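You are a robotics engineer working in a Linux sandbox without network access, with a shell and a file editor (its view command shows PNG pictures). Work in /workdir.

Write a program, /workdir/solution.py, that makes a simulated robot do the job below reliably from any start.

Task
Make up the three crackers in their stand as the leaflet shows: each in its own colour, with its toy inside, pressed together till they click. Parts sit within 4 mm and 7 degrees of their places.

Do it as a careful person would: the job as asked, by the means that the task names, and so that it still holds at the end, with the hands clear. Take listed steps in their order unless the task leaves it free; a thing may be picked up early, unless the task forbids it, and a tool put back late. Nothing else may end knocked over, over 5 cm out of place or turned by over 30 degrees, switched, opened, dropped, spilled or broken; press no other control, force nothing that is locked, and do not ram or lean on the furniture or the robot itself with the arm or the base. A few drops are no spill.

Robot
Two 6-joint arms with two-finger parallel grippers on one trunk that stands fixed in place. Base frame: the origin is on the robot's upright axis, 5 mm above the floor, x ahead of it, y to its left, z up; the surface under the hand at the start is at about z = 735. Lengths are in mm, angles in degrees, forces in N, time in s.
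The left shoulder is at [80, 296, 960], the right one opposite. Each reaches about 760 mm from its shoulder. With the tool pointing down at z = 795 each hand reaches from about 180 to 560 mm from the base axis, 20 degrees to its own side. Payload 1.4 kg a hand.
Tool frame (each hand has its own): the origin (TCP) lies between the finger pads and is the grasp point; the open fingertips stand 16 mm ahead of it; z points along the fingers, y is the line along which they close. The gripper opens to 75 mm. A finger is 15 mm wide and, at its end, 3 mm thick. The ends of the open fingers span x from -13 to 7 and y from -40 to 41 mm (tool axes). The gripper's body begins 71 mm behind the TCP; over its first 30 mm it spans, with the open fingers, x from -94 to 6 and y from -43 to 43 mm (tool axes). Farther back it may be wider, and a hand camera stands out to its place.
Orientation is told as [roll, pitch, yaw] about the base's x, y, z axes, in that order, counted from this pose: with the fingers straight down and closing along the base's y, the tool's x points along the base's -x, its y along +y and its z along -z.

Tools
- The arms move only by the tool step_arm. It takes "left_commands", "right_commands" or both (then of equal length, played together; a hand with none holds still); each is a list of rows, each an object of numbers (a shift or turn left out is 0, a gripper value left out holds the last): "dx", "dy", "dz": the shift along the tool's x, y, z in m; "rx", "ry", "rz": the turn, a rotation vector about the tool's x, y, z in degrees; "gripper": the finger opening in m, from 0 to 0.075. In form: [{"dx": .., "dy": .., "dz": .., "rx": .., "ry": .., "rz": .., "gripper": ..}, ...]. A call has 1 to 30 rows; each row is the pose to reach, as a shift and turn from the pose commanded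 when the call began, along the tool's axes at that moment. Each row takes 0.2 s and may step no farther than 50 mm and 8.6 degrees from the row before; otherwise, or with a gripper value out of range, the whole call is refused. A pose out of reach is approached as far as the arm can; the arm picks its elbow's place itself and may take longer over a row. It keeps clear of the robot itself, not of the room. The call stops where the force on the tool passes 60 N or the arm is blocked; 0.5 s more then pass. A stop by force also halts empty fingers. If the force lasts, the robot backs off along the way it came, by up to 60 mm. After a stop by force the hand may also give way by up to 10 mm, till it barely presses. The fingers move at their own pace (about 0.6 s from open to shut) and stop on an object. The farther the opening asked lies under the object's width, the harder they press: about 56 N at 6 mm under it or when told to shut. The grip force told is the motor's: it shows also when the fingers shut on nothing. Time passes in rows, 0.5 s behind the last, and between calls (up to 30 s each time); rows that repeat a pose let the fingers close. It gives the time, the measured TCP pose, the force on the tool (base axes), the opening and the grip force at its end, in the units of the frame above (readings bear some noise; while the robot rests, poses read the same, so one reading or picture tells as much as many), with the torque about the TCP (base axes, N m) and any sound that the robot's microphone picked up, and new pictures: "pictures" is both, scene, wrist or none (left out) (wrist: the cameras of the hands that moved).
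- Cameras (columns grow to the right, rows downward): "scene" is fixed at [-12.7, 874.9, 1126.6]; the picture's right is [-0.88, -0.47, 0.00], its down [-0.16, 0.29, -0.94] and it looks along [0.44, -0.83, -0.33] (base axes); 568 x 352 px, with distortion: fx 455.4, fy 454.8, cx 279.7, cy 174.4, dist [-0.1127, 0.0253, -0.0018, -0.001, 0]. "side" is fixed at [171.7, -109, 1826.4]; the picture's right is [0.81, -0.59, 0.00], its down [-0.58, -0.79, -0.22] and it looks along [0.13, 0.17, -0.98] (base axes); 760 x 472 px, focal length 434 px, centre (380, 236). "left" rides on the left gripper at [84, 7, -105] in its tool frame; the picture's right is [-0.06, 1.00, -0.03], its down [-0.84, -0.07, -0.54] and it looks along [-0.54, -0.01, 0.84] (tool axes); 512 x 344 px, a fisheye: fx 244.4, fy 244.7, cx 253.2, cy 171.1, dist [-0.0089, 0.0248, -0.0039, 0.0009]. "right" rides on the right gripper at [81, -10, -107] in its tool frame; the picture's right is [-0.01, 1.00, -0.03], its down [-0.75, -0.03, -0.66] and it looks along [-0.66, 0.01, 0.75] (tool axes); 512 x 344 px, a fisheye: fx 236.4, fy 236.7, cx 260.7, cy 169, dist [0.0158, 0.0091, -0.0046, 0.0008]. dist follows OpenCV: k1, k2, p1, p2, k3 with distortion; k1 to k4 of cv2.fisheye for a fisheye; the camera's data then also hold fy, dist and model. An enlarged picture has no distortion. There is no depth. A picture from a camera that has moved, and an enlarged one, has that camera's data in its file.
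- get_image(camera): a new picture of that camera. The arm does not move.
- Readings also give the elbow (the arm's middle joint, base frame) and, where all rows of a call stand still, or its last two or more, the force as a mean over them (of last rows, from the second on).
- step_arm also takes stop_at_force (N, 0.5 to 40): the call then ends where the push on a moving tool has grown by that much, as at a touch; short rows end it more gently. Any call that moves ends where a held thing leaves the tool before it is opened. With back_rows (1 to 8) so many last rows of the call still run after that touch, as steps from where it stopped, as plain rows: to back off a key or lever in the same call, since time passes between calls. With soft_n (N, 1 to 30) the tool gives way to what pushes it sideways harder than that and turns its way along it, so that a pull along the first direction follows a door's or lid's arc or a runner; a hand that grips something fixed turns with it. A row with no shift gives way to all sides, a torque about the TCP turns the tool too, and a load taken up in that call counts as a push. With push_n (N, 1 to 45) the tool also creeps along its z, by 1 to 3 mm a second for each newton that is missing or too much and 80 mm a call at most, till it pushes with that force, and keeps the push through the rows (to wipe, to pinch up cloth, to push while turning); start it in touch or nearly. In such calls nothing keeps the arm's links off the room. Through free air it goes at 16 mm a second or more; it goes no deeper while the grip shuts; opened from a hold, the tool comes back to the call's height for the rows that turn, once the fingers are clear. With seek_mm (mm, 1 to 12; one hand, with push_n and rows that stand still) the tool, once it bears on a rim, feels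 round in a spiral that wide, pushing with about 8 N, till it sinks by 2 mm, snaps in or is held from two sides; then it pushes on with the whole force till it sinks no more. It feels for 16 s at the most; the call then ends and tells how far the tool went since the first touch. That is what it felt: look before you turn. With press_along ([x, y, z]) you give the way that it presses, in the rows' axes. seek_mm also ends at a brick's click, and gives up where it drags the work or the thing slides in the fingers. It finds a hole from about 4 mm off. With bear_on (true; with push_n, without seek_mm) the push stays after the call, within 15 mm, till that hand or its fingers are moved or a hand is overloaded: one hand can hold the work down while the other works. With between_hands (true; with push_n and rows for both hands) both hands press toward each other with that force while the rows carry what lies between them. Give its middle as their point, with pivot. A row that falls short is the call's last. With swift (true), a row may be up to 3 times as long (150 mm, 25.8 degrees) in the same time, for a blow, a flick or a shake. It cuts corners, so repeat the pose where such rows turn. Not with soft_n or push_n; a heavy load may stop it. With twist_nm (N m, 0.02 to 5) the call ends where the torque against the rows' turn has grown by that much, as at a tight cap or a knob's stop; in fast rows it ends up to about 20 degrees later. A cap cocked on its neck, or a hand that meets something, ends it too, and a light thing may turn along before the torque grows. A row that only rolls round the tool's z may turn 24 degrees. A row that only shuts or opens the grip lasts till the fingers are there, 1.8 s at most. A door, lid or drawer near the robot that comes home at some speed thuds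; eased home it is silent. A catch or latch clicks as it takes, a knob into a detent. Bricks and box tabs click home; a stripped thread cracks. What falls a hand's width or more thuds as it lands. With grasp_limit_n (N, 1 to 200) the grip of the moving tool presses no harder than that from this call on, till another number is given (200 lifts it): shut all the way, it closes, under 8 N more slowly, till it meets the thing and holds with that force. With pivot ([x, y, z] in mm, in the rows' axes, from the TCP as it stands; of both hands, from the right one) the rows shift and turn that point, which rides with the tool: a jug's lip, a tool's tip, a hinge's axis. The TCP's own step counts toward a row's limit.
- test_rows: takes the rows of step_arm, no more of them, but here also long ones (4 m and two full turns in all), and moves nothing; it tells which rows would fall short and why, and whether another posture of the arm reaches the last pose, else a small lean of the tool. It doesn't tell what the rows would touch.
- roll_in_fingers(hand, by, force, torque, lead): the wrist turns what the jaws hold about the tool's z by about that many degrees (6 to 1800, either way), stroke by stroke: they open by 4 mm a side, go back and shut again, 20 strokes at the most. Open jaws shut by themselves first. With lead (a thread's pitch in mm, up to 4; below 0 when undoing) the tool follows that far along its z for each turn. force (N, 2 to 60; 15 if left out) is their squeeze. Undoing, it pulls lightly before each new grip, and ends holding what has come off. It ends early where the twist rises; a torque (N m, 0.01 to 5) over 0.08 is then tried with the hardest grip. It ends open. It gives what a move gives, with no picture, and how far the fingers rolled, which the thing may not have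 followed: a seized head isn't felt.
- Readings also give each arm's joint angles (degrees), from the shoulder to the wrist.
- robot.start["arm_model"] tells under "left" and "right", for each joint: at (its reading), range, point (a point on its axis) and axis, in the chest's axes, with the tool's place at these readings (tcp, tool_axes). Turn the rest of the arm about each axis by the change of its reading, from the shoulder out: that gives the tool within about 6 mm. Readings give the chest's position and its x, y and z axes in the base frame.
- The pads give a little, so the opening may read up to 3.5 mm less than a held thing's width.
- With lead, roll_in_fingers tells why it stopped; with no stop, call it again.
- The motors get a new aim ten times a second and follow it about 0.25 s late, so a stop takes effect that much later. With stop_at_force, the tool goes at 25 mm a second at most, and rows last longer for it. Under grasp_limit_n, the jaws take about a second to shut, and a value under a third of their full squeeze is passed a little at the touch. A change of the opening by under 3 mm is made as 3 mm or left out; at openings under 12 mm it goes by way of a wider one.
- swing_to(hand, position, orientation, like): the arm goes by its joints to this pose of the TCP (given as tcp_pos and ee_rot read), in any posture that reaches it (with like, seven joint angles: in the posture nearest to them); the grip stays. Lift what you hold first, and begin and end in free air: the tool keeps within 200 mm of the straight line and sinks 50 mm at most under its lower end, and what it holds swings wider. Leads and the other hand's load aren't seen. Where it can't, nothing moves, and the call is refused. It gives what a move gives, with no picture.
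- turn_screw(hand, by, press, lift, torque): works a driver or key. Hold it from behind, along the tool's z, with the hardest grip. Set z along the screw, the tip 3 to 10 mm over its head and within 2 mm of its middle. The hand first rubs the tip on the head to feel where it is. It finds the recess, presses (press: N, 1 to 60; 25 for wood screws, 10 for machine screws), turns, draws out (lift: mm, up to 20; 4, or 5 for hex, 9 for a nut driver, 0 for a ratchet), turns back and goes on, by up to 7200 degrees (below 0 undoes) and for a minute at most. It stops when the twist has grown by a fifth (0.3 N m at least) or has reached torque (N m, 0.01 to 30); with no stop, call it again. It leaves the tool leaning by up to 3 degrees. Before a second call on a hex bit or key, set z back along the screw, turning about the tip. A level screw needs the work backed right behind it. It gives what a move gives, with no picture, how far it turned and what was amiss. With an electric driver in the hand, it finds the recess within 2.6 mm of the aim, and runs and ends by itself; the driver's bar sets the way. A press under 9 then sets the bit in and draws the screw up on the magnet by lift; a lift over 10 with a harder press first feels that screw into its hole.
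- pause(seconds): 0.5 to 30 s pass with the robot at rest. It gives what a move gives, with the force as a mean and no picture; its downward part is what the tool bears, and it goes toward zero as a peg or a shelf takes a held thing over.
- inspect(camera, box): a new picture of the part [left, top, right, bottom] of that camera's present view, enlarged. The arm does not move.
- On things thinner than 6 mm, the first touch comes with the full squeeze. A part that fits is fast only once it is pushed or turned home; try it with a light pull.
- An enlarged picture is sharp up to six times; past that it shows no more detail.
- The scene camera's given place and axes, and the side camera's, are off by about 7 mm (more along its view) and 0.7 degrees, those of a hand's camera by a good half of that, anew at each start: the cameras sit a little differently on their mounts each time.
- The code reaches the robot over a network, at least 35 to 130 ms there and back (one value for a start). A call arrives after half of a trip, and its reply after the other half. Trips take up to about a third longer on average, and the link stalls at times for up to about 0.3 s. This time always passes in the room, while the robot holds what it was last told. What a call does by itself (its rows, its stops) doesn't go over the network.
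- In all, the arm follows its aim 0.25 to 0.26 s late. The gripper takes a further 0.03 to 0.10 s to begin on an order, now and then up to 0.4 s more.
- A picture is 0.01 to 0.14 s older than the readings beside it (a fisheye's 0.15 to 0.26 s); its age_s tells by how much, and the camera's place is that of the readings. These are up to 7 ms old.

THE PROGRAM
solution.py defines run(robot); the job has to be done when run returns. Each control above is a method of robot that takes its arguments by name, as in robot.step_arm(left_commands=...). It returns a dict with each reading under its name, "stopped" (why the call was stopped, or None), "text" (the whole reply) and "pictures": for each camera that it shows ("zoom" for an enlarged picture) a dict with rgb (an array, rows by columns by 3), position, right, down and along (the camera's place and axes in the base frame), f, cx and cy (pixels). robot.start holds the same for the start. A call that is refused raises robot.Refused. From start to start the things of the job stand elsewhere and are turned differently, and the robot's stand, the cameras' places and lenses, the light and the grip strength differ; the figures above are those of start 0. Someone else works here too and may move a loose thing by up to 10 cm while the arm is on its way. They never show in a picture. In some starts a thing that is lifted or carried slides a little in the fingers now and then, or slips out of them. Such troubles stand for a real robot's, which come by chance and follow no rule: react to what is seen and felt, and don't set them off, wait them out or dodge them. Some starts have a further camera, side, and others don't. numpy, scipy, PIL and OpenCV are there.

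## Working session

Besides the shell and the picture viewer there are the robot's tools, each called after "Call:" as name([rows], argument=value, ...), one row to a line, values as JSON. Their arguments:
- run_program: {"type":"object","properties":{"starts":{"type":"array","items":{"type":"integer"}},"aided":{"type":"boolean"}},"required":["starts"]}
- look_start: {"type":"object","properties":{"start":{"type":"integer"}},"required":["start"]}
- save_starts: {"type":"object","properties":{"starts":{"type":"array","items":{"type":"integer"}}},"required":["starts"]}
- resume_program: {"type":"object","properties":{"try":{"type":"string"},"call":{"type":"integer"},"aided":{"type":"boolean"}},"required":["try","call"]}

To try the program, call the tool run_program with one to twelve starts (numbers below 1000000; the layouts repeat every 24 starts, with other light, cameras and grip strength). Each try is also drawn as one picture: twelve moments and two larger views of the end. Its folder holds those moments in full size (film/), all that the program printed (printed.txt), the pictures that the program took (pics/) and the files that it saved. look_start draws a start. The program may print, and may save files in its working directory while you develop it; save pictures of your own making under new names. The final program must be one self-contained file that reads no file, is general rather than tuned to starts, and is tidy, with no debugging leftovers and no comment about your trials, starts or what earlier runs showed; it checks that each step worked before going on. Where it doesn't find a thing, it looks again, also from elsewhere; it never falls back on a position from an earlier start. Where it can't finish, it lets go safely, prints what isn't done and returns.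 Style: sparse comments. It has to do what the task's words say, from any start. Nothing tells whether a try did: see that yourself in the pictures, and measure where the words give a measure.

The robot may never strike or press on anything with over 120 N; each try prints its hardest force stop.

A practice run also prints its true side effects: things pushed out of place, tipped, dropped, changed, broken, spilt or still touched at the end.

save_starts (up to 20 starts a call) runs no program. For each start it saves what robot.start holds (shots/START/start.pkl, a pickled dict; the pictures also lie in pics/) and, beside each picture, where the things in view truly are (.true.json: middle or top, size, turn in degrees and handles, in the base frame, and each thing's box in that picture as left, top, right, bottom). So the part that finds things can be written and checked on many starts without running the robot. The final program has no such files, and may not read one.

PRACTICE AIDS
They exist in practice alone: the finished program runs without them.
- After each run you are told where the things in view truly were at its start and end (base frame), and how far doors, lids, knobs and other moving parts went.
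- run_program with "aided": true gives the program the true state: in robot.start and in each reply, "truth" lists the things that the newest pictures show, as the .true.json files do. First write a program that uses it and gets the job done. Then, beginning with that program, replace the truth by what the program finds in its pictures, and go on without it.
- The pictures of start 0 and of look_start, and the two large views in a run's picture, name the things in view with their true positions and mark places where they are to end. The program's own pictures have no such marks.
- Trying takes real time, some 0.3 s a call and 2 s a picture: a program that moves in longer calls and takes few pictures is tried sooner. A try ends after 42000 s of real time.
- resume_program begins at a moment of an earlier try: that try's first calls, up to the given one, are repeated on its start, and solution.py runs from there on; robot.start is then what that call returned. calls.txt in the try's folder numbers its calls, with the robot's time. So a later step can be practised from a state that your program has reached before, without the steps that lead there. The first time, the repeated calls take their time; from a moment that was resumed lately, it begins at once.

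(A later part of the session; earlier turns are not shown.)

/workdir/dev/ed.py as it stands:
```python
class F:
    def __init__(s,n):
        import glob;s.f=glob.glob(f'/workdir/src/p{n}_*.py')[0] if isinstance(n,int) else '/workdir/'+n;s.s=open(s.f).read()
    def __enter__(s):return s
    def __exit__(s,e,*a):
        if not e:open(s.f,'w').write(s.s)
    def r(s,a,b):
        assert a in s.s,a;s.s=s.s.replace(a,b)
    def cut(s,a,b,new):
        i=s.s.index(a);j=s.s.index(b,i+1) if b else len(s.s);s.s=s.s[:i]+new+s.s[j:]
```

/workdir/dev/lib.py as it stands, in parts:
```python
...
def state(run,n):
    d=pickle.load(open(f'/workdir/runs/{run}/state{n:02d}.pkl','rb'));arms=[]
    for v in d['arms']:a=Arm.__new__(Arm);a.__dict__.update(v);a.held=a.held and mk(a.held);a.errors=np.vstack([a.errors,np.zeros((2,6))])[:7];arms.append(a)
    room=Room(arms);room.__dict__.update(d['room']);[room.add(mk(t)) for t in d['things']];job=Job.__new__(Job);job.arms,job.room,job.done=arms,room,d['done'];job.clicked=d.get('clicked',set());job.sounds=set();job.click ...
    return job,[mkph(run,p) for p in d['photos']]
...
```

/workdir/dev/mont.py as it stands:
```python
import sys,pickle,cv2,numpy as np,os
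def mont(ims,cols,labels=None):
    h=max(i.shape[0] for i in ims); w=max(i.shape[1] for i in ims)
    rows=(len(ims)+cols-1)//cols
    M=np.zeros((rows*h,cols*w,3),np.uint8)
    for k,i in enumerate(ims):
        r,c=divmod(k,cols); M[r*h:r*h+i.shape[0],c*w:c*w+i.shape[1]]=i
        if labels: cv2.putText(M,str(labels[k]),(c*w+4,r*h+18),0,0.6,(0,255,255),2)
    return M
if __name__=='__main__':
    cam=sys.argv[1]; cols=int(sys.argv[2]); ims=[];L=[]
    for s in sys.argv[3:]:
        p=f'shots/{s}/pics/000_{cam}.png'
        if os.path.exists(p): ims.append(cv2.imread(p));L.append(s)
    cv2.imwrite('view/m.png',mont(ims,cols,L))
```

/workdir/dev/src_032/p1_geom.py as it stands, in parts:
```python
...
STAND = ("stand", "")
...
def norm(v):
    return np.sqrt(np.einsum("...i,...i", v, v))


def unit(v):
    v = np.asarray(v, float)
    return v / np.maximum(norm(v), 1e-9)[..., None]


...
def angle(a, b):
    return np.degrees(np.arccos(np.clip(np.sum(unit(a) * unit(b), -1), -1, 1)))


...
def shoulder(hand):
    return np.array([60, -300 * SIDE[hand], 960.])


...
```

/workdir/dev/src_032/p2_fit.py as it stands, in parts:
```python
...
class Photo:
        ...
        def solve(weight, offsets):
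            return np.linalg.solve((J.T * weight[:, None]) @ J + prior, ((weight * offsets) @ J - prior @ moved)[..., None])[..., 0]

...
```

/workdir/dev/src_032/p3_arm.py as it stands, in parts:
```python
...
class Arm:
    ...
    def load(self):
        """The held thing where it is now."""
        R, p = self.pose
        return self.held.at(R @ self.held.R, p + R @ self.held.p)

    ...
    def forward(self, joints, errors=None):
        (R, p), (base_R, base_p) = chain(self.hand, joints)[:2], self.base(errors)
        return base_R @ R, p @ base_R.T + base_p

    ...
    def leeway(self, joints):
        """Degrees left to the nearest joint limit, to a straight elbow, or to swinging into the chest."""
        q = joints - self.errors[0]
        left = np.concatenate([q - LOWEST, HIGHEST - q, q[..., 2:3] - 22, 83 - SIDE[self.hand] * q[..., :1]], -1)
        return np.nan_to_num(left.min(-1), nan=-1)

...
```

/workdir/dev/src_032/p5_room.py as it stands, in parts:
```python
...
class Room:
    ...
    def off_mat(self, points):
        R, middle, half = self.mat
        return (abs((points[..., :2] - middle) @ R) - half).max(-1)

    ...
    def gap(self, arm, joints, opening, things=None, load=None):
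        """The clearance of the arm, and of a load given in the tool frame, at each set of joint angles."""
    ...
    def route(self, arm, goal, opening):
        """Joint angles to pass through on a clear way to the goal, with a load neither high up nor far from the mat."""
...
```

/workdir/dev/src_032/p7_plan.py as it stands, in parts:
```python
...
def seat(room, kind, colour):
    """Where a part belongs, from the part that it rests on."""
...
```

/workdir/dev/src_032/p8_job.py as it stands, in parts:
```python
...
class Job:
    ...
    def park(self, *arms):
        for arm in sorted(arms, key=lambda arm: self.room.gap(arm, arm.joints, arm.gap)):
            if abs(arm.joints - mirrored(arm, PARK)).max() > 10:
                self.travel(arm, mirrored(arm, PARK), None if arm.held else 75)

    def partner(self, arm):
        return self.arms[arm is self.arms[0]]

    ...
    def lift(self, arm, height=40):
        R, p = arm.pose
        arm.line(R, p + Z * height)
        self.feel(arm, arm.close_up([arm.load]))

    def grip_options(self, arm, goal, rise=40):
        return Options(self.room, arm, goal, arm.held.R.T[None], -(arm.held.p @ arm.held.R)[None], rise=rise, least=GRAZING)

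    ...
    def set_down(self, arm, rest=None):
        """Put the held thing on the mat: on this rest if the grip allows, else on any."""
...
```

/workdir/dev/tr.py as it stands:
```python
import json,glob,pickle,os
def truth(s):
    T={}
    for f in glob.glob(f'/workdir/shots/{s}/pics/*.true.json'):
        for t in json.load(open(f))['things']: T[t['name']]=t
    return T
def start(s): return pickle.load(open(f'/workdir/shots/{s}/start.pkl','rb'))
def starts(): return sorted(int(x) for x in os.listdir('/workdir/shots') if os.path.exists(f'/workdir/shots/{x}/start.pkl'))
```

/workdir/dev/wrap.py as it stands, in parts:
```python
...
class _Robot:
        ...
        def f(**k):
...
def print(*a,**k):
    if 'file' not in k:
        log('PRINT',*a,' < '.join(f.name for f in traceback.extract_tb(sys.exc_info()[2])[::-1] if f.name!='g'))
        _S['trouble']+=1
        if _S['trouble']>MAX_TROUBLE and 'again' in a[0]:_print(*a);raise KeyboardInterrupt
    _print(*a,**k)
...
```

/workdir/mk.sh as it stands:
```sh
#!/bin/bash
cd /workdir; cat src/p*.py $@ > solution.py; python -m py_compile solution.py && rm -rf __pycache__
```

```bash
cd /workdir/runs && grep -B4 -A4 "cannot reach" 032_start211/log.txt | cut -c1-170 | grep -v THINGS; grep -v "fit#" 032_start216/log.txt | grep -B4 -A9 "no clear way" | cut -c1-250; sed -n '/^def joints_for/,/^def /p' ../src/p1_geom.py; grep -n "^LOWEST\|^HIGHEST" ../src/p1_geom.py
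```

```text
[514 800s]   CHECK green tube True clicked True TRUE [0. 0. 0.] tilt 0 base [443.0, -72.0, 801.0] 0
[516 809s] STEP state14
[516 809s] == GRASP red tube left cost 13.0 final True lean 10 open 65
[519 843s]    fit#258 locate red tube n1 s0.97 d[3.7 0.9 1.4] a1.1 tilt91.2
[519 843s] PRINT Looking again: the left arm cannot reach there. line < settle < grasp < step < work
[576 922s] SEARCH state15
[576 922s] STEP state16
[576 922s] == GRASP blue tube left cost 14.2 final False lean 22 open 65
[1291 1841s] THINGS stand [542. 172. 756.] t0 m0.00 | red crown [ 557. -188.  783.] t1 m0.44 size 1.076 floor 745.4 done 11
[1291 1841s] STEP state28
[1291 1841s] == GRASP red crown left cost 5.9 final True lean 60 open 66
[1303 1872s]   grasped True gap 47.4 of 48.4 [ 1.2 -1.2 -0.5]
[1306 1875s] PRINT Looking again: no clear way for the left arm. route < travel < place < step < work
[1309 1908s]   SET DOWN None state29
[1318 1919s]   ease -1.5 [3.  1.2 0.8] out 3.0 F [-1.1  2.2  1.6]
[1425 2089s] SEARCH state30
[1426 2095s] THINGS stand [543. 172. 756.] t0 m0.00 | red crown [ 534. -140.  783.] t0 m0.37 size 1.076 floor 745.4 done 11
[1426 2095s] STEP state31
[1426 2095s] == GRASP red crown left cost 5.2 final True lean 50 open 66
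[1439 2121s]   grasped True gap 47.2 of 48.4 [ 2.  -1.8 -0.4]
[1449 2157s]   sight [ 2.3 39.9  0.4] [ 0.6 -2.  39.9] TRUE [ 0.  -2.  39.3] tilt 0 base [596.0, 257.0, 859.0] 0 lean 50 watch [400.  13.  94.]
[1459 2166s]   sight [ 1.9 16.2  0.8] [-0.6  1.4 16.2] TRUE [-1.   1.  16.3] tilt 0 base [596.0, 257.0, 859.0] 0 lean 50 watch [398.  13.  95.]
def joints_for(hand, R, p):
    """Joint angles for tool poses; NaN where the arm is too short."""
    v = p - R @ TOOL - shoulder(hand)
    M = inverse(spin(Z, heading(v))) @ R
    pitch = np.arctan2(M[..., 0, 2], M[..., 2, 2]) % (2 * np.pi)
    out = norm(v[..., :2]) - 20 - 74 * np.sin(pitch)
    up = v[..., 2] - 74 * np.cos(pitch)
    fore = np.hypot(245, 60)
    cosine = (out ** 2 + up ** 2 - 264 ** 2 - fore ** 2) / (2 * 264 * fore)
    bend = np.arccos(np.where(abs(cosine) < 1, cosine, np.nan))
    lift = np.arctan2(out, up) - np.arctan2(fore * np.sin(bend), 264 + fore * cosine)
    elbow = bend + np.arctan2(60, 245)
    return np.degrees(np.stack([np.radians(heading(v)), lift, elbow, pitch - lift - elbow,
                                -np.arcsin(np.clip(M[..., 1, 2], -1, 1)),
                                np.arctan2(M[..., 1, 0], M[..., 1, 1])], -1))


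# ---------------------------------------------------------------- shapes, at nominal size

class Shape:
    """A solid about its middle, z up as assembled: distance(), paint() and the curves() that can show as edges."""
    DEPTHS = np.r_[-88:-4:1.5, -4:4:.33, 4:60:2].astype(np.float32)
    BEARINGS = unit(lattice(*[np.linspace(-1, 1, 6)] * 3))

    def aspects(self):
        """Surface points, their paints, and how squarely each is seen from each of the bearings."""
        points, normals = self.skin(100)
        paints = self.paint(points)
        paths = (points + normals)[:, None] + self.BEARINGS[:, None, None] * np.arange(2, 70, 3)[:, None]
        squareness = np.maximum(self.BEARINGS @ normals.T - .15, 0) * (self.distance(paths).min(2) > 0)
        keep = ~np.isin(paints, (SHADED, CARD))
        return points[keep], paints[keep], squareness[:, keep]

    def outline(self, eye):
        """Visible edge points, the direction across each edge, and the paint behind and ahead of it."""
        points, tangents = self.curves(eye)
        rays = unit(points - eye)
        before = points[:, None] + rays[:, None] * self.DEPTHS[self.DEPTHS < -.5, None]
        seen = self.distance(before).min(1) > -.12
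        points, rays, across = points[seen], rays[seen], unit(np.cross(rays, tangents))[seen]
        paints = []
        for step in (-.5, .5):
            path = (points + step * across)[:, None] + rays[:, None] * self.DEPTHS[:, None]
            inside = self.distance(path) < 0
            paints.append(np.where(inside.any(1), self.paint(path[np.arange(len(path)), inside.argmax(1)]), AIR))
        keep = paints[0] != paints[1]
        return points[keep], across[keep], paints[0][keep], paints[1][keep]


class Turned(Shape):
    """Rows of (radius, height, paint up to the next row), counter-clockwise round the section."""
    CELL = .2

    def __init__(self, rows):
        self.profile = np.array([row[:2] for row in rows], float)
        self.paints = np.array([row[2] for row in rows[:-1]])
        self.radius, self.height = self.profile.max(0)
        self.profile[:, 1] -= self.height / 2
        self.reach = np.hypot(self.radius, self.height / 2)
        self.corner = np.array([0, -self.height / 2 - 6])
        axes = np.arange(0, self.radius + 6, self.CELL), np.arange(self.corner[1], -self.corner[1], self.CELL)
        cells, size = lattice(*axes), [len(a) for a in axes]
        start, step = self.profile[:-1], np.diff(self.profile, axis=0)
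        offset = cells[:, None] - start
        gaps = norm(offset - np.clip((offset * step).sum(2) / norm(step) ** 2, 0, 1)[..., None] * step)
        share = (offset[..., 1] + 1e-6) / np.where(step[:, 1], step[:, 1], 1e-12)
        inside = ((share >= 0) & (share < 1) & (offset[..., 0] < share * step[:, 0])).sum(1) % 2
        self.field = (gaps.min(1) * (1 - 2 * inside)).reshape(size).astype(np.float32)
        self.nearest = self.paints[gaps.argmin(1)].reshape(size)
        self.normals = unit(step[:, ::-1] * [1, -1])

    def extent(self, way):
        return (self.profile @ [norm(way[:2]), way[2]]).max()

    def cells(self, points):
        wanted = np.stack([norm(points[..., :2]), points[..., 2] - self.corner[1]], -1) / self.CELL
        cells = np.clip(wanted, 0, np.array(self.field.shape) - 1)
        return np.moveaxis(cells, -1, 0), norm(wanted - cells) * self.CELL

    def distance(self, points):
        cells, beyond = self.cells(points)
        return ndimage.map_coordinates(self.field, cells, order=1) + beyond

    def paint(self, points):
        return self.nearest[tuple(np.round(self.cells(points)[0]).astype(int))]

    def curves(self, eye):
        points, tangents = [], []
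        for r, z in self.profile:
            out = ring(np.linspace(0, 360, int(r * 60 / self.radius), endpoint=False))
            points.append(out * r + Z * z)
            tangents.append(np.cross(Z, out))
        for a, b, (nr, nz) in zip(self.profile, self.profile[1:], self.normals):
            cosine = (nr * a[0] + nz * (a[1] - eye[2])) / (nr * norm(eye[:2]) + 1e-9)
            count = int(norm(b - a) * 12 / self.radius) + 1
            section = a + (b - a) * (np.arange(count)[:, None] + .5) / count
            for sign in (-1, 1) if abs(cosine) < 1 else ():
                basis = np.array([ring(heading(eye) + sign * np.degrees(np.arccos(cosine))), Z])
                points.append(section @ basis)
                tangents.append(np.tile(unit((b - a) @ basis), (count, 1)))
        return np.vstack(points), np.vstack(tangents)

    def skin(self, count):
        """Evenly spread surface points and their normals."""
        share = (np.arange(20)[:, None] + .5) / 20
        section = (self.profile[:-1, None] * (1 - share) + self.profile[1:, None] * share).reshape(-1, 2)
        area = np.cumsum(2 * np.pi * section[:, 0] * np.repeat(norm(np.diff(self.profile, axis=0)), 20) / 20)
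        pick = np.searchsorted(area, (np.arange(count) + .5) / count * area[-1])
        out, normals = ring(np.arange(count) * 137.508), self.normals[pick // 20]
        return out * section[pick, :1] + Z * section[pick, 1:], out * normals[:, :1] + Z * normals[:, 1:]


def box_distance(points, half):
83:LOWEST = np.array([-148, -88, 2, -88, -88, -118.])
84:HIGHEST = np.array([148, 118, 175, 88, 88, 118.])
```

```bash
cd /workdir/dev && cat > t_route.py <<'E'
from lib import *
job,_=state('032_start216',29);old,_=state('032_start216',28);room=job.room;arm=job.arms[0]
q0=arm.q.copy();R,p=arm.pose;arm.q=arm.q+arm.solve(R,p-45*Z)-arm.joints
o=job.grip_options(arm,seat(room,*arm.held.key),40);goal=arm.solve(o.R[0],o.p[0]+40*Z);print(arm.joints,goal,o.cost,room.gap(arm,np.array([arm.joints,goal]),arm.gap,load=arm.held))
for i in range(4):
    t=time.time()
    try:w=room.route(arm,goal,arm.gap);print(arm.forward(w)[1].round().tolist())
    except Trouble as e:print(e)
    print(time.time()-t)
E
python t_route.py
```

```text
[-44.4   66.54  50.03   3.62   4.54   1.42] [ 0.72 18.85 98.    5.84 22.48 13.01] [2.97] [31.56 14.44]
no clear way for the left arm
45.44892477989197
[[406.0, -84.0, 858.0], [414.0, 91.0, 910.0], [513.0, 266.0, 999.0], [589.0, 255.0, 1001.0]]
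30.132074117660522
[[539.0, 24.0, 963.0], [610.0, 158.0, 998.0], [589.0, 255.0, 1001.0]]
33.92242693901062
[[528.0, -89.0, 936.0], [575.0, 79.0, 971.0], [629.0, 169.0, 1007.0], [589.0, 255.0, 1001.0]]
24.796626567840576
```

```bash
cd /workdir/dev && cat > /tmp/e.py <<'E'
from ed import F
with F(5) as f:
    f.cut("            lengths, checked = norm(marks","                way = [0]",'''            lengths, risk, checked = norm(marks[:, None] - marks) + 40, np.full(len(q), .5), set()
            if arm.held:
                risk += np.maximum(marks[:, 2] - self.floor, 110) / 80 + np.maximum(self.off_mat(marks), -50) / 50
            for _ in range(250):
                before = dijkstra(lengths * (risk[:, None] + risk), indices=1, return_predecessors=True)[1]
''')
    f.r('''                        lengths[a, b] = lengths[b, a] = 0
''','''                        lengths[a, b] = lengths[b, a] = 0
                        risk[[node for node in (a, b) if node > 1]] *= 1.15
''')
    f.r("rng.normal(p[0] + shares * (p[1] - p[0]) + 30 * Z, 40)","rng.normal(p[0] + shares * (p[1] - p[0]) + 40 * Z, 45)")
with F(3) as f:
    f.r("q[..., 2:3] - 22,","(q[..., 2:3] - 14) ** 2 / 50 - 3,")
    f.r('"""Degrees left to the nearest joint limit, to a straight elbow, or to swinging into the chest."""','"""The least of the degrees left to a joint limit or to the chest, and of the millimetres left to a straight arm."""')
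E
PYTHONPATH=. python /tmp/e.py; python t_route.py; cat carry.py | head -30
```

```text
[-44.4   66.54  50.03   3.62   4.54   1.42] [ 0.72 18.85 98.    5.84 22.48 13.01] [2.97] [31.56 14.44]
[[529.0, -27.0, 1019.0], [569.0, 137.0, 1092.0], [589.0, 255.0, 1001.0]]
1.114372730255127
[[595.0, -5.0, 1173.0], [589.0, 255.0, 1001.0]]
1.1051738262176514
[[539.0, -159.0, 1176.0], [589.0, 255.0, 1001.0]]
1.334970235824585
[[548.0, -15.0, 1059.0], [638.0, 83.0, 1114.0], [589.0, 255.0, 1001.0]]
1.3192646503448486
from mock import *
for n in sys.argv[1:]:
    rb,job=setup(n);RT=job.room.route;out=[];room=job.room
    def route(a,g,o):
        q=RT(a,g,o)
        if a.held:
            Q=np.vstack([a.joints,q]);Q=np.vstack([np.linspace(u,v,20) for u,v in zip(Q,Q[1:])]);R,p=a.forward(Q);p=p+R@a.held.p;off=room.off_mat(p)
            out.append(f'{a.held.colour[0]}{a.held.kind[:2]}{len(q)}:h{p[:,2].max()-room.floor:.0f}+{p[:,2].max()-p[[0,-1],2].max():.0f},o{off[0]:.0f}>{off.max():.0f}')
        return q
    room.route=route
    try:
        for _ in range(32):
            if len(job.done)<12:job.step();job.park(*job.arms)
    except Trouble as e:out.append(str(e))
    print(n,*out,flush=True)
```

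```bash
cd /workdir/dev && for k in 1.02 1.04; do sed -i "s/if node > 1\]\] \*= 1\.[0-9]*/if node > 1]] *= $k/" ../src/p5_room.py; python t_route.py | tail -8 | tr '\n' ' ' | sed 's/\.0\b//g' | cut -c1-700; echo; done
```

```text
[[541, -30, 950], [606, 124, 1040], [589, 255, 1001]] 13.297778606414795 [[511, -27, 960], [621, 181, 1029], [589, 255, 1001]] 7.965346813201904 [[566, 12, 959], [622, 117, 972], [589, 255, 1001]] 11.59624981880188 no clear way for the left arm 15.06569528579712 

[[529, -27, 1019], [569, 137, 1092], [589, 255, 1001]] 1.4665985107421875 [[537, -57, 1032], [583, 109, 1159], [589, 255, 1001]] 1.7424218654632568 [[533, -12, 1023], [605, 176, 1096], [589, 255, 1001]] 2.801076650619507 [[529, -36, 1015], [596, 39, 1067], [589, 255, 1001]] 1.3355724811553955 
```

```bash
cd /workdir/dev && sed -i "s/if node > 1\]\] \*= 1\.[0-9]*/if node > 1]] *= 1 + spread \/ 600/" ../src/p5_room.py && ls ../shots | tr '\n' ' '; (python mock.py 0 1 2 3 100 101 102 103 104 105 106 107 > /tmp/m0.txt 2>&1 & python mock.py 12 109 110 111 112 113 114 115 116 117 118 119 > /tmp/m1.txt 2>&1; wait)
```

```text
0 1 10 100 101 102 103 104 105 106 107 108 109 11 110 111 112 113 114 115 116 117 118 119 13 14 15 16 17 18 19 2 20 21 210 211 212 213 214 215 216 217 218 219 22 220 221 23 24 25 26 27 3 4 5 6 7 8 9 
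Still running in the background as job /tmp/bash_jobs.1000/69de5feac555 (pid 12708).
```

```bash
cat /tmp/m0.txt /tmp/m1.txt | sed 's/cpu.* t [0-9]* //' | cut -c1-170
```

```text
0 12 bfo4 gfo4 rfo4 bto5 gto13* gto4 rto17* rto10 rtu5T gtu6 btu9 bcr6T gcr9T rcr16* rcr9T
1 12 gtu6* gfo4 bfo4 rfo4 bto5 gto5 rto20* rto13 rtu6 btu9 gtu24* gtu5 bcr6 gcr7 rcr14* rcr5
2 12 gfo4 bfo4 rfo4 gto4 bto5 rto19* rto12 rtu6 btu6 gtu12 bcr5 gcr5 rcr11T
3 12 gtu4* rfo4 gfo4 bfo4 gto4 bto4 rto16 btu5 gtu7 rtu5 gcr6 rcr7 bcr9
100 12 gfo4 bfo4 rfo4 gto4 bto5 rto6 btu8 gtu13* gtu5 rtu15 rcr7 bcr9T gcr13
101 12 rfo4 gfo6 bfo10 gto5 bto5 rto11 gtu6 btu7 rtu7T bcr7T gcr11T rcr12T
102 12 rfo4 gfo4 bfo4 gto5 bto5 rto21* rto10 gtu7T rtu9 btu9 rcr6T gcr6T bcr8
103 12 gfo4 bfo4 rfo6 bto5 gto5 rto8 gtu6 btu9 rtu13* rtu6 gcr5 bcr5 rcr8
104 12 gfo4 bfo4 rfo4 gto5 bto6 rto7 btu6 gtu5 rtu9 bcr5 gcr7 rcr7
105 12 rfo4 gfo4 bfo4 gto4 rto8 bto16 btu7 rtu8 gtu10 bcr5T gcr5 rcr9
106 12 bfo4 rfo4 gfo4 gto4 bto4 rto7 rtu5 btu6 gtu5 gcr8 bcr14* bcr5 rcr5
107 12 rtu5* gfo4 bfo4 rfo4 gto4 bto5 rto7 rtu8 btu10 gtu10 rcr6 bcr7 gcr16* gcr5
12 12 gfo4 bfo4 rfo4 gto4 bto4 rto32* rto8 gtu7 btu8 rtu35 gcr4 rcr6 bcr12* bcr5
109 12 bfo4 gfo4 rfo4 gto4 bto5 rto8 btu8 gtu9 rtu7 bcr5T gcr7 rcr9
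110 12 gtu6* rfo4 gfo6 bfo12 gto5 bto5 rto11 gtu9 btu10 rtu13 gcr7 rcr8T bcr10
111 12 gtu4* rfo4 bfo4 gfo4 gto5 bto5 rto19* rto10 btu7 rtu7 gtu8 bcr9 gcr9 rcr13
112 12 bfo4 gfo4 rfo4 gto4 bto5 rto7 rtu6 btu6 gtu12 rcr7 bcr7 gcr11
113 12 bfo4 gfo4 rfo4 gto5 bto6 rto10 btu7 rtu7 gtu14* gtu4 gcr6 rcr7 bcr7T
114 12 rtu4* bfo4 rfo4 gfo16 gto4 bto5 rto18* rto11 rtu5T btu7T gtu13* gtu5T rcr6TT bcr13T gcr19* gcr5TT
115 12 gtu4* rfo4 bfo4 gfo4 gto4 bto4 rto10 gtu5 rtu13* rtu5 btu14* btu5 bcr8 gcr8 rcr11T
116 12 rfo4 gfo4 bfo5 gto5 bto5 rto23* rto15 gtu7 btu6 rtu13T rcr8T bcr9 gcr10
117 12 bfo4 rfo4 gfo4 bto5 rto7 gto9 rtu5 gtu6 btu7 gcr14* gcr6 rcr13* rcr5 bcr14* bcr4
118 12 btu5* gfo4 rfo4 bfo4 gto4 bto4 rto8 rtu5 btu7 gtu12 bcr8 gcr10 rcr13* rcr5
119 11 gtu5* bfo4 gfo4 rfo5 gto4 rto8 bto12 gtu6 btu7 rtu14* rtu5 gcr6 bcr7 rcr16* NOWAY no clear way for the right arm['step', 'set_down', 'travel', 'route', 'route']
```

```bash
cd /workdir/dev && cat > t_route2.py <<'E'
from mock import *
import __main__;__main__.Mock=Mock
room,arm,goal,o=pickle.load(open('/tmp/noway119.pkl','rb'));ends=np.array([arm.joints,goal])
print(ends,arm.forward(ends)[1],room.gap(arm,ends,o,load=arm.held),arm.leeway(ends),room.things[STAND].p,room.arms[0].joints)
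for i in range(4):
    t=time.time()
    try:w=room.route(arm,goal,o);print(arm.forward(w)[1].round().tolist())
    except Trouble as e:print(e)
    print(time.time()-t)
E
python t_route2.py
```

```text
[[ -5.39  30.77 113.19  16.43 -46.46 -62.43]
 [ 58.49  69.52  44.75  21.86 -28.81 -38.11]] [[ 471.08 -244.44  820.79]
 [ 355.33  285.05  820.2 ]] [37.93 37.41] [41.54 15.91] [450. -50. 764.] [ 54.82 -15.34 100.03  70.02  -0.02  -0.05]
[[393.0, -253.0, 908.0], [332.0, -87.0, 937.0], [294.0, 175.0, 904.0], [355.0, 285.0, 820.0]]
5.41752815246582
[[273.0, -271.0, 961.0], [326.0, 34.0, 869.0], [312.0, 214.0, 826.0], [355.0, 285.0, 820.0]]
3.836972236633301
[[273.0, -271.0, 961.0], [300.0, 21.0, 863.0], [318.0, 226.0, 825.0], [355.0, 285.0, 820.0]]
3.3804733753204346
[[503.0, 210.0, 949.0], [355.0, 285.0, 820.0]]
15.306797504425049
```

```bash
cd /workdir/dev && cat > /tmp/e.py <<'E'
from ed import F
with F(7) as f:
    f.r('''        i, k = np.unravel_index(costs.argmin(), costs.shape)
''','''        costs += 0 if final else max(norm(takes[0].thing.p - puts[0].thing.p) - 150, 0) / 120
        i, k = np.unravel_index(costs.argmin(), costs.shape)
''')
with F(8) as f:
    f.r("key=lambda o: o.cost[0] + angle(o.thing.axis, Z) / 10)","key=lambda o: o.cost[0] + angle(o.thing.axis, Z) / 10 + norm(o.thing.p - arm.load.p) / 100)")
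    f.r('''                    self.lift(arm, 45)
                    self.park(self.partner(arm))
                    self.set_down(arm)
''','''                    self.lift(arm, 45)
            for _ in range(3):
                if arm.held and arm.gap > 5:
                    with contextlib.suppress(Trouble):
                        self.park(self.partner(arm))
                        self.set_down(arm)
''')
E
PYTHONPATH=. python /tmp/e.py; (python mock.py 119 & python mock.py 117; wait) | cut -c1-200; cd ..; ./mk.sh dev/wrap.py
```

```text
117 12 cpu 158 calls 422 t 833 bfo4 rfo4 gfo4 bto5 rto7 gto9 rtu5 gtu6 btu7 gcr14* gcr6 rcr13* rcr5 bcr14* bcr4
119 11 cpu 178 calls 379 t 731 gtu5* bfo4 gfo4 rfo5 gto4 rto8 bto12 gtu6 btu7 rtu15* rtu5 gcr6 bcr7 rcr20* NOWAY no clear way for the right arm['step', 'set_down', 'travel', 'route', 'route']
```

```bash
cd /workdir/dev && cat >> t_route2.py <<'E'
for e in ends:
    R,p=arm.forward(e);print([int(room.gap(arm,arm.solve(R,p+Z*u-unit((p-shoulder(arm.hand))*[1,1,0])*b),o,load=arm.held)) for u,b in((50, 0), (110, 0), (60, 60), (120, 80), (200, 60), (140, 200), (240, 200))])
print(room.gap(arm,np.linspace(*ends,20),o,load=arm.held).round())
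D=lib.dijkstra;n=[]
def dj(L,**k):n.append(len(L));return D(L,**k)
lib.dijkstra=dj
for i in range(3):
    n.clear()
    with contextlib.suppress(Trouble):room.route(arm,goal,o)
    print([(k,len(list(g))) for k,g in itertools.groupby(n)])
E
python t_route2.py
```

```text
[[ -5.39  30.77 113.19  16.43 -46.46 -62.43]
 [ 58.49  69.52  44.75  21.86 -28.81 -38.11]] [[ 471.08 -244.44  820.79]
 [ 355.33  285.05  820.2 ]] [37.93 37.41] [41.54 15.91] [450. -50. 764.] [ 54.82 -15.34 100.03  70.02  -0.02  -0.05]
[[393.0, -253.0, 908.0], [332.0, -87.0, 937.0], [294.0, 175.0, 904.0], [355.0, 285.0, 820.0]]
4.658311128616333
[[273.0, -271.0, 961.0], [326.0, 34.0, 869.0], [312.0, 214.0, 826.0], [355.0, 285.0, 820.0]]
3.5715949535369873
[[273.0, -271.0, 961.0], [300.0, 21.0, 863.0], [318.0, 226.0, 825.0], [355.0, 285.0, 820.0]]
3.152655839920044
[[503.0, 210.0, 949.0], [355.0, 285.0, 820.0]]
13.714387893676758
[87, 147, 97, 152, 188, 58, 101]Traceback (most recent call last):
  File "/workdir/dev/t_route2.py", line 11, in <module>
    R,p=arm.forward(e);print([int(room.gap(arm,arm.solve(R,p+Z*u-unit((p-shoulder(arm.hand))*[1,1,0])*b),o,load=arm.held)) for u,b in((50, 0), (110, 0), (60, 60), (120, 80), (200, 60), (140, 200), (240, 200))])
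                              ~~~^^^^^^^^^^^^^^^^^^^^^^^^^^^^^^^^^^^^^^^^^^^^^^^^^^^^^^^^^^^^^^^^^^^^^^^^^^^^^^^^^^^^^^^^^
ValueError: cannot convert float NaN to integer
```

```bash
cd /workdir/dev && sed -i 's/print(\[int(room.gap/print([float(room.gap/; s/^for i in range(4):/for i in range(0):/' t_route2.py && python t_route2.py | tail -6 | sed 's/\(\.[0-9]\)[0-9]*/\1/g'
```

```text
[87.9, 147.9, 97.9, 152.0, 188.5, 58.7, 101.9]
[87.4, nan, 29.7, 28.0, 165.2, 86.6, 157.1]
[ 38.  38.  20.   5.  -3. -20. -26. -12. -12. -19. -17. -20. -33. -35. -41. -21. -14.   2.  29.  37.]
[(89, 250), (48, 250), (54, 233)]
[(93, 250), (45, 239)]
[(90, 250), (49, 204)]
```

```bash
cd /workdir/dev && sed -i 's/\*= 1 + spread \/ 600/*= 1 + attempt \/ 700/; s/for _ in range(250):/for attempt in range(400):/' ../src/p5_room.py && sed -i 's/^for i in range(0):/for i in range(4):/' t_route2.py && python t_route2.py | tail -14 | sed 's/\(\.[0-9]\)[0-9]*/\1/g; s/\.0\b//g' | cut -c1-120; python t_route.py | tail -8 | tr '\n' ' ' | sed 's/\(\.[0-9]\)[0-9]*/\1/g;s/\.0\b//g'
```

```text
[[393, -253, 908], [332, -87, 937], [294, 175, 904], [355, 285, 820]]
1.3
[[600, 154, 973], [355, 285, 820]]
1.7
[[589, 112, 1026], [355, 285, 820]]
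1.3
[[557, -247, 927], [444, 319, 971], [355, 285, 820]]
1.6
[87.9, 147.9, 97.9, 152, 188.5, 58.7, 101.9]
[87.4, nan, 29.7, 28, 165.2, 86.6, 157.1]
[ 38.  38.  20.   5.  -3. -20. -26. -12. -12. -19. -17. -20. -33. -35. -41. -21. -14.   2.  29.  37.]
[(83, 188)]
[(81, 183)]
[(99, 179)]
[[520, -86, 1007], [571, 188, 1095], [589, 255, 1001]] 1.3 [[537, -57, 1032], [647, 164, 1082], [589, 255, 1001]] 1 [[539, -159, 1176], [589, 255, 1001]] 1.4 [[548, -15, 1059], [638, 83, 1114], [589, 255, 1001]] 1.3 
```

```bash
cd /workdir && sed -i 's/attempt \/ 700/attempt \/ 1200/' src/p5_room.py && (cd dev; python t_route2.py | tail -3; python t_route.py | tail -8 | tr '\n' ' ' | sed 's/\(\.[0-9]\)[0-9]*/\1/g;s/\.0\b//g') && ./mk.sh dev/wrap.py
```

```text
[(83, 226)]
[(81, 227)]
[(99, 214)]
[[529, -27, 1019], [569, 137, 1092], [589, 255, 1001]] 1.3 [[566, -139, 987], [630, 25, 1091], [589, 255, 1001]] 1.2 [[533, -12, 1023], [605, 176, 1096], [589, 255, 1001]] 1.3 [[548, -15, 1059], [638, 83, 1114], [589, 255, 1001]] 1.4 
```

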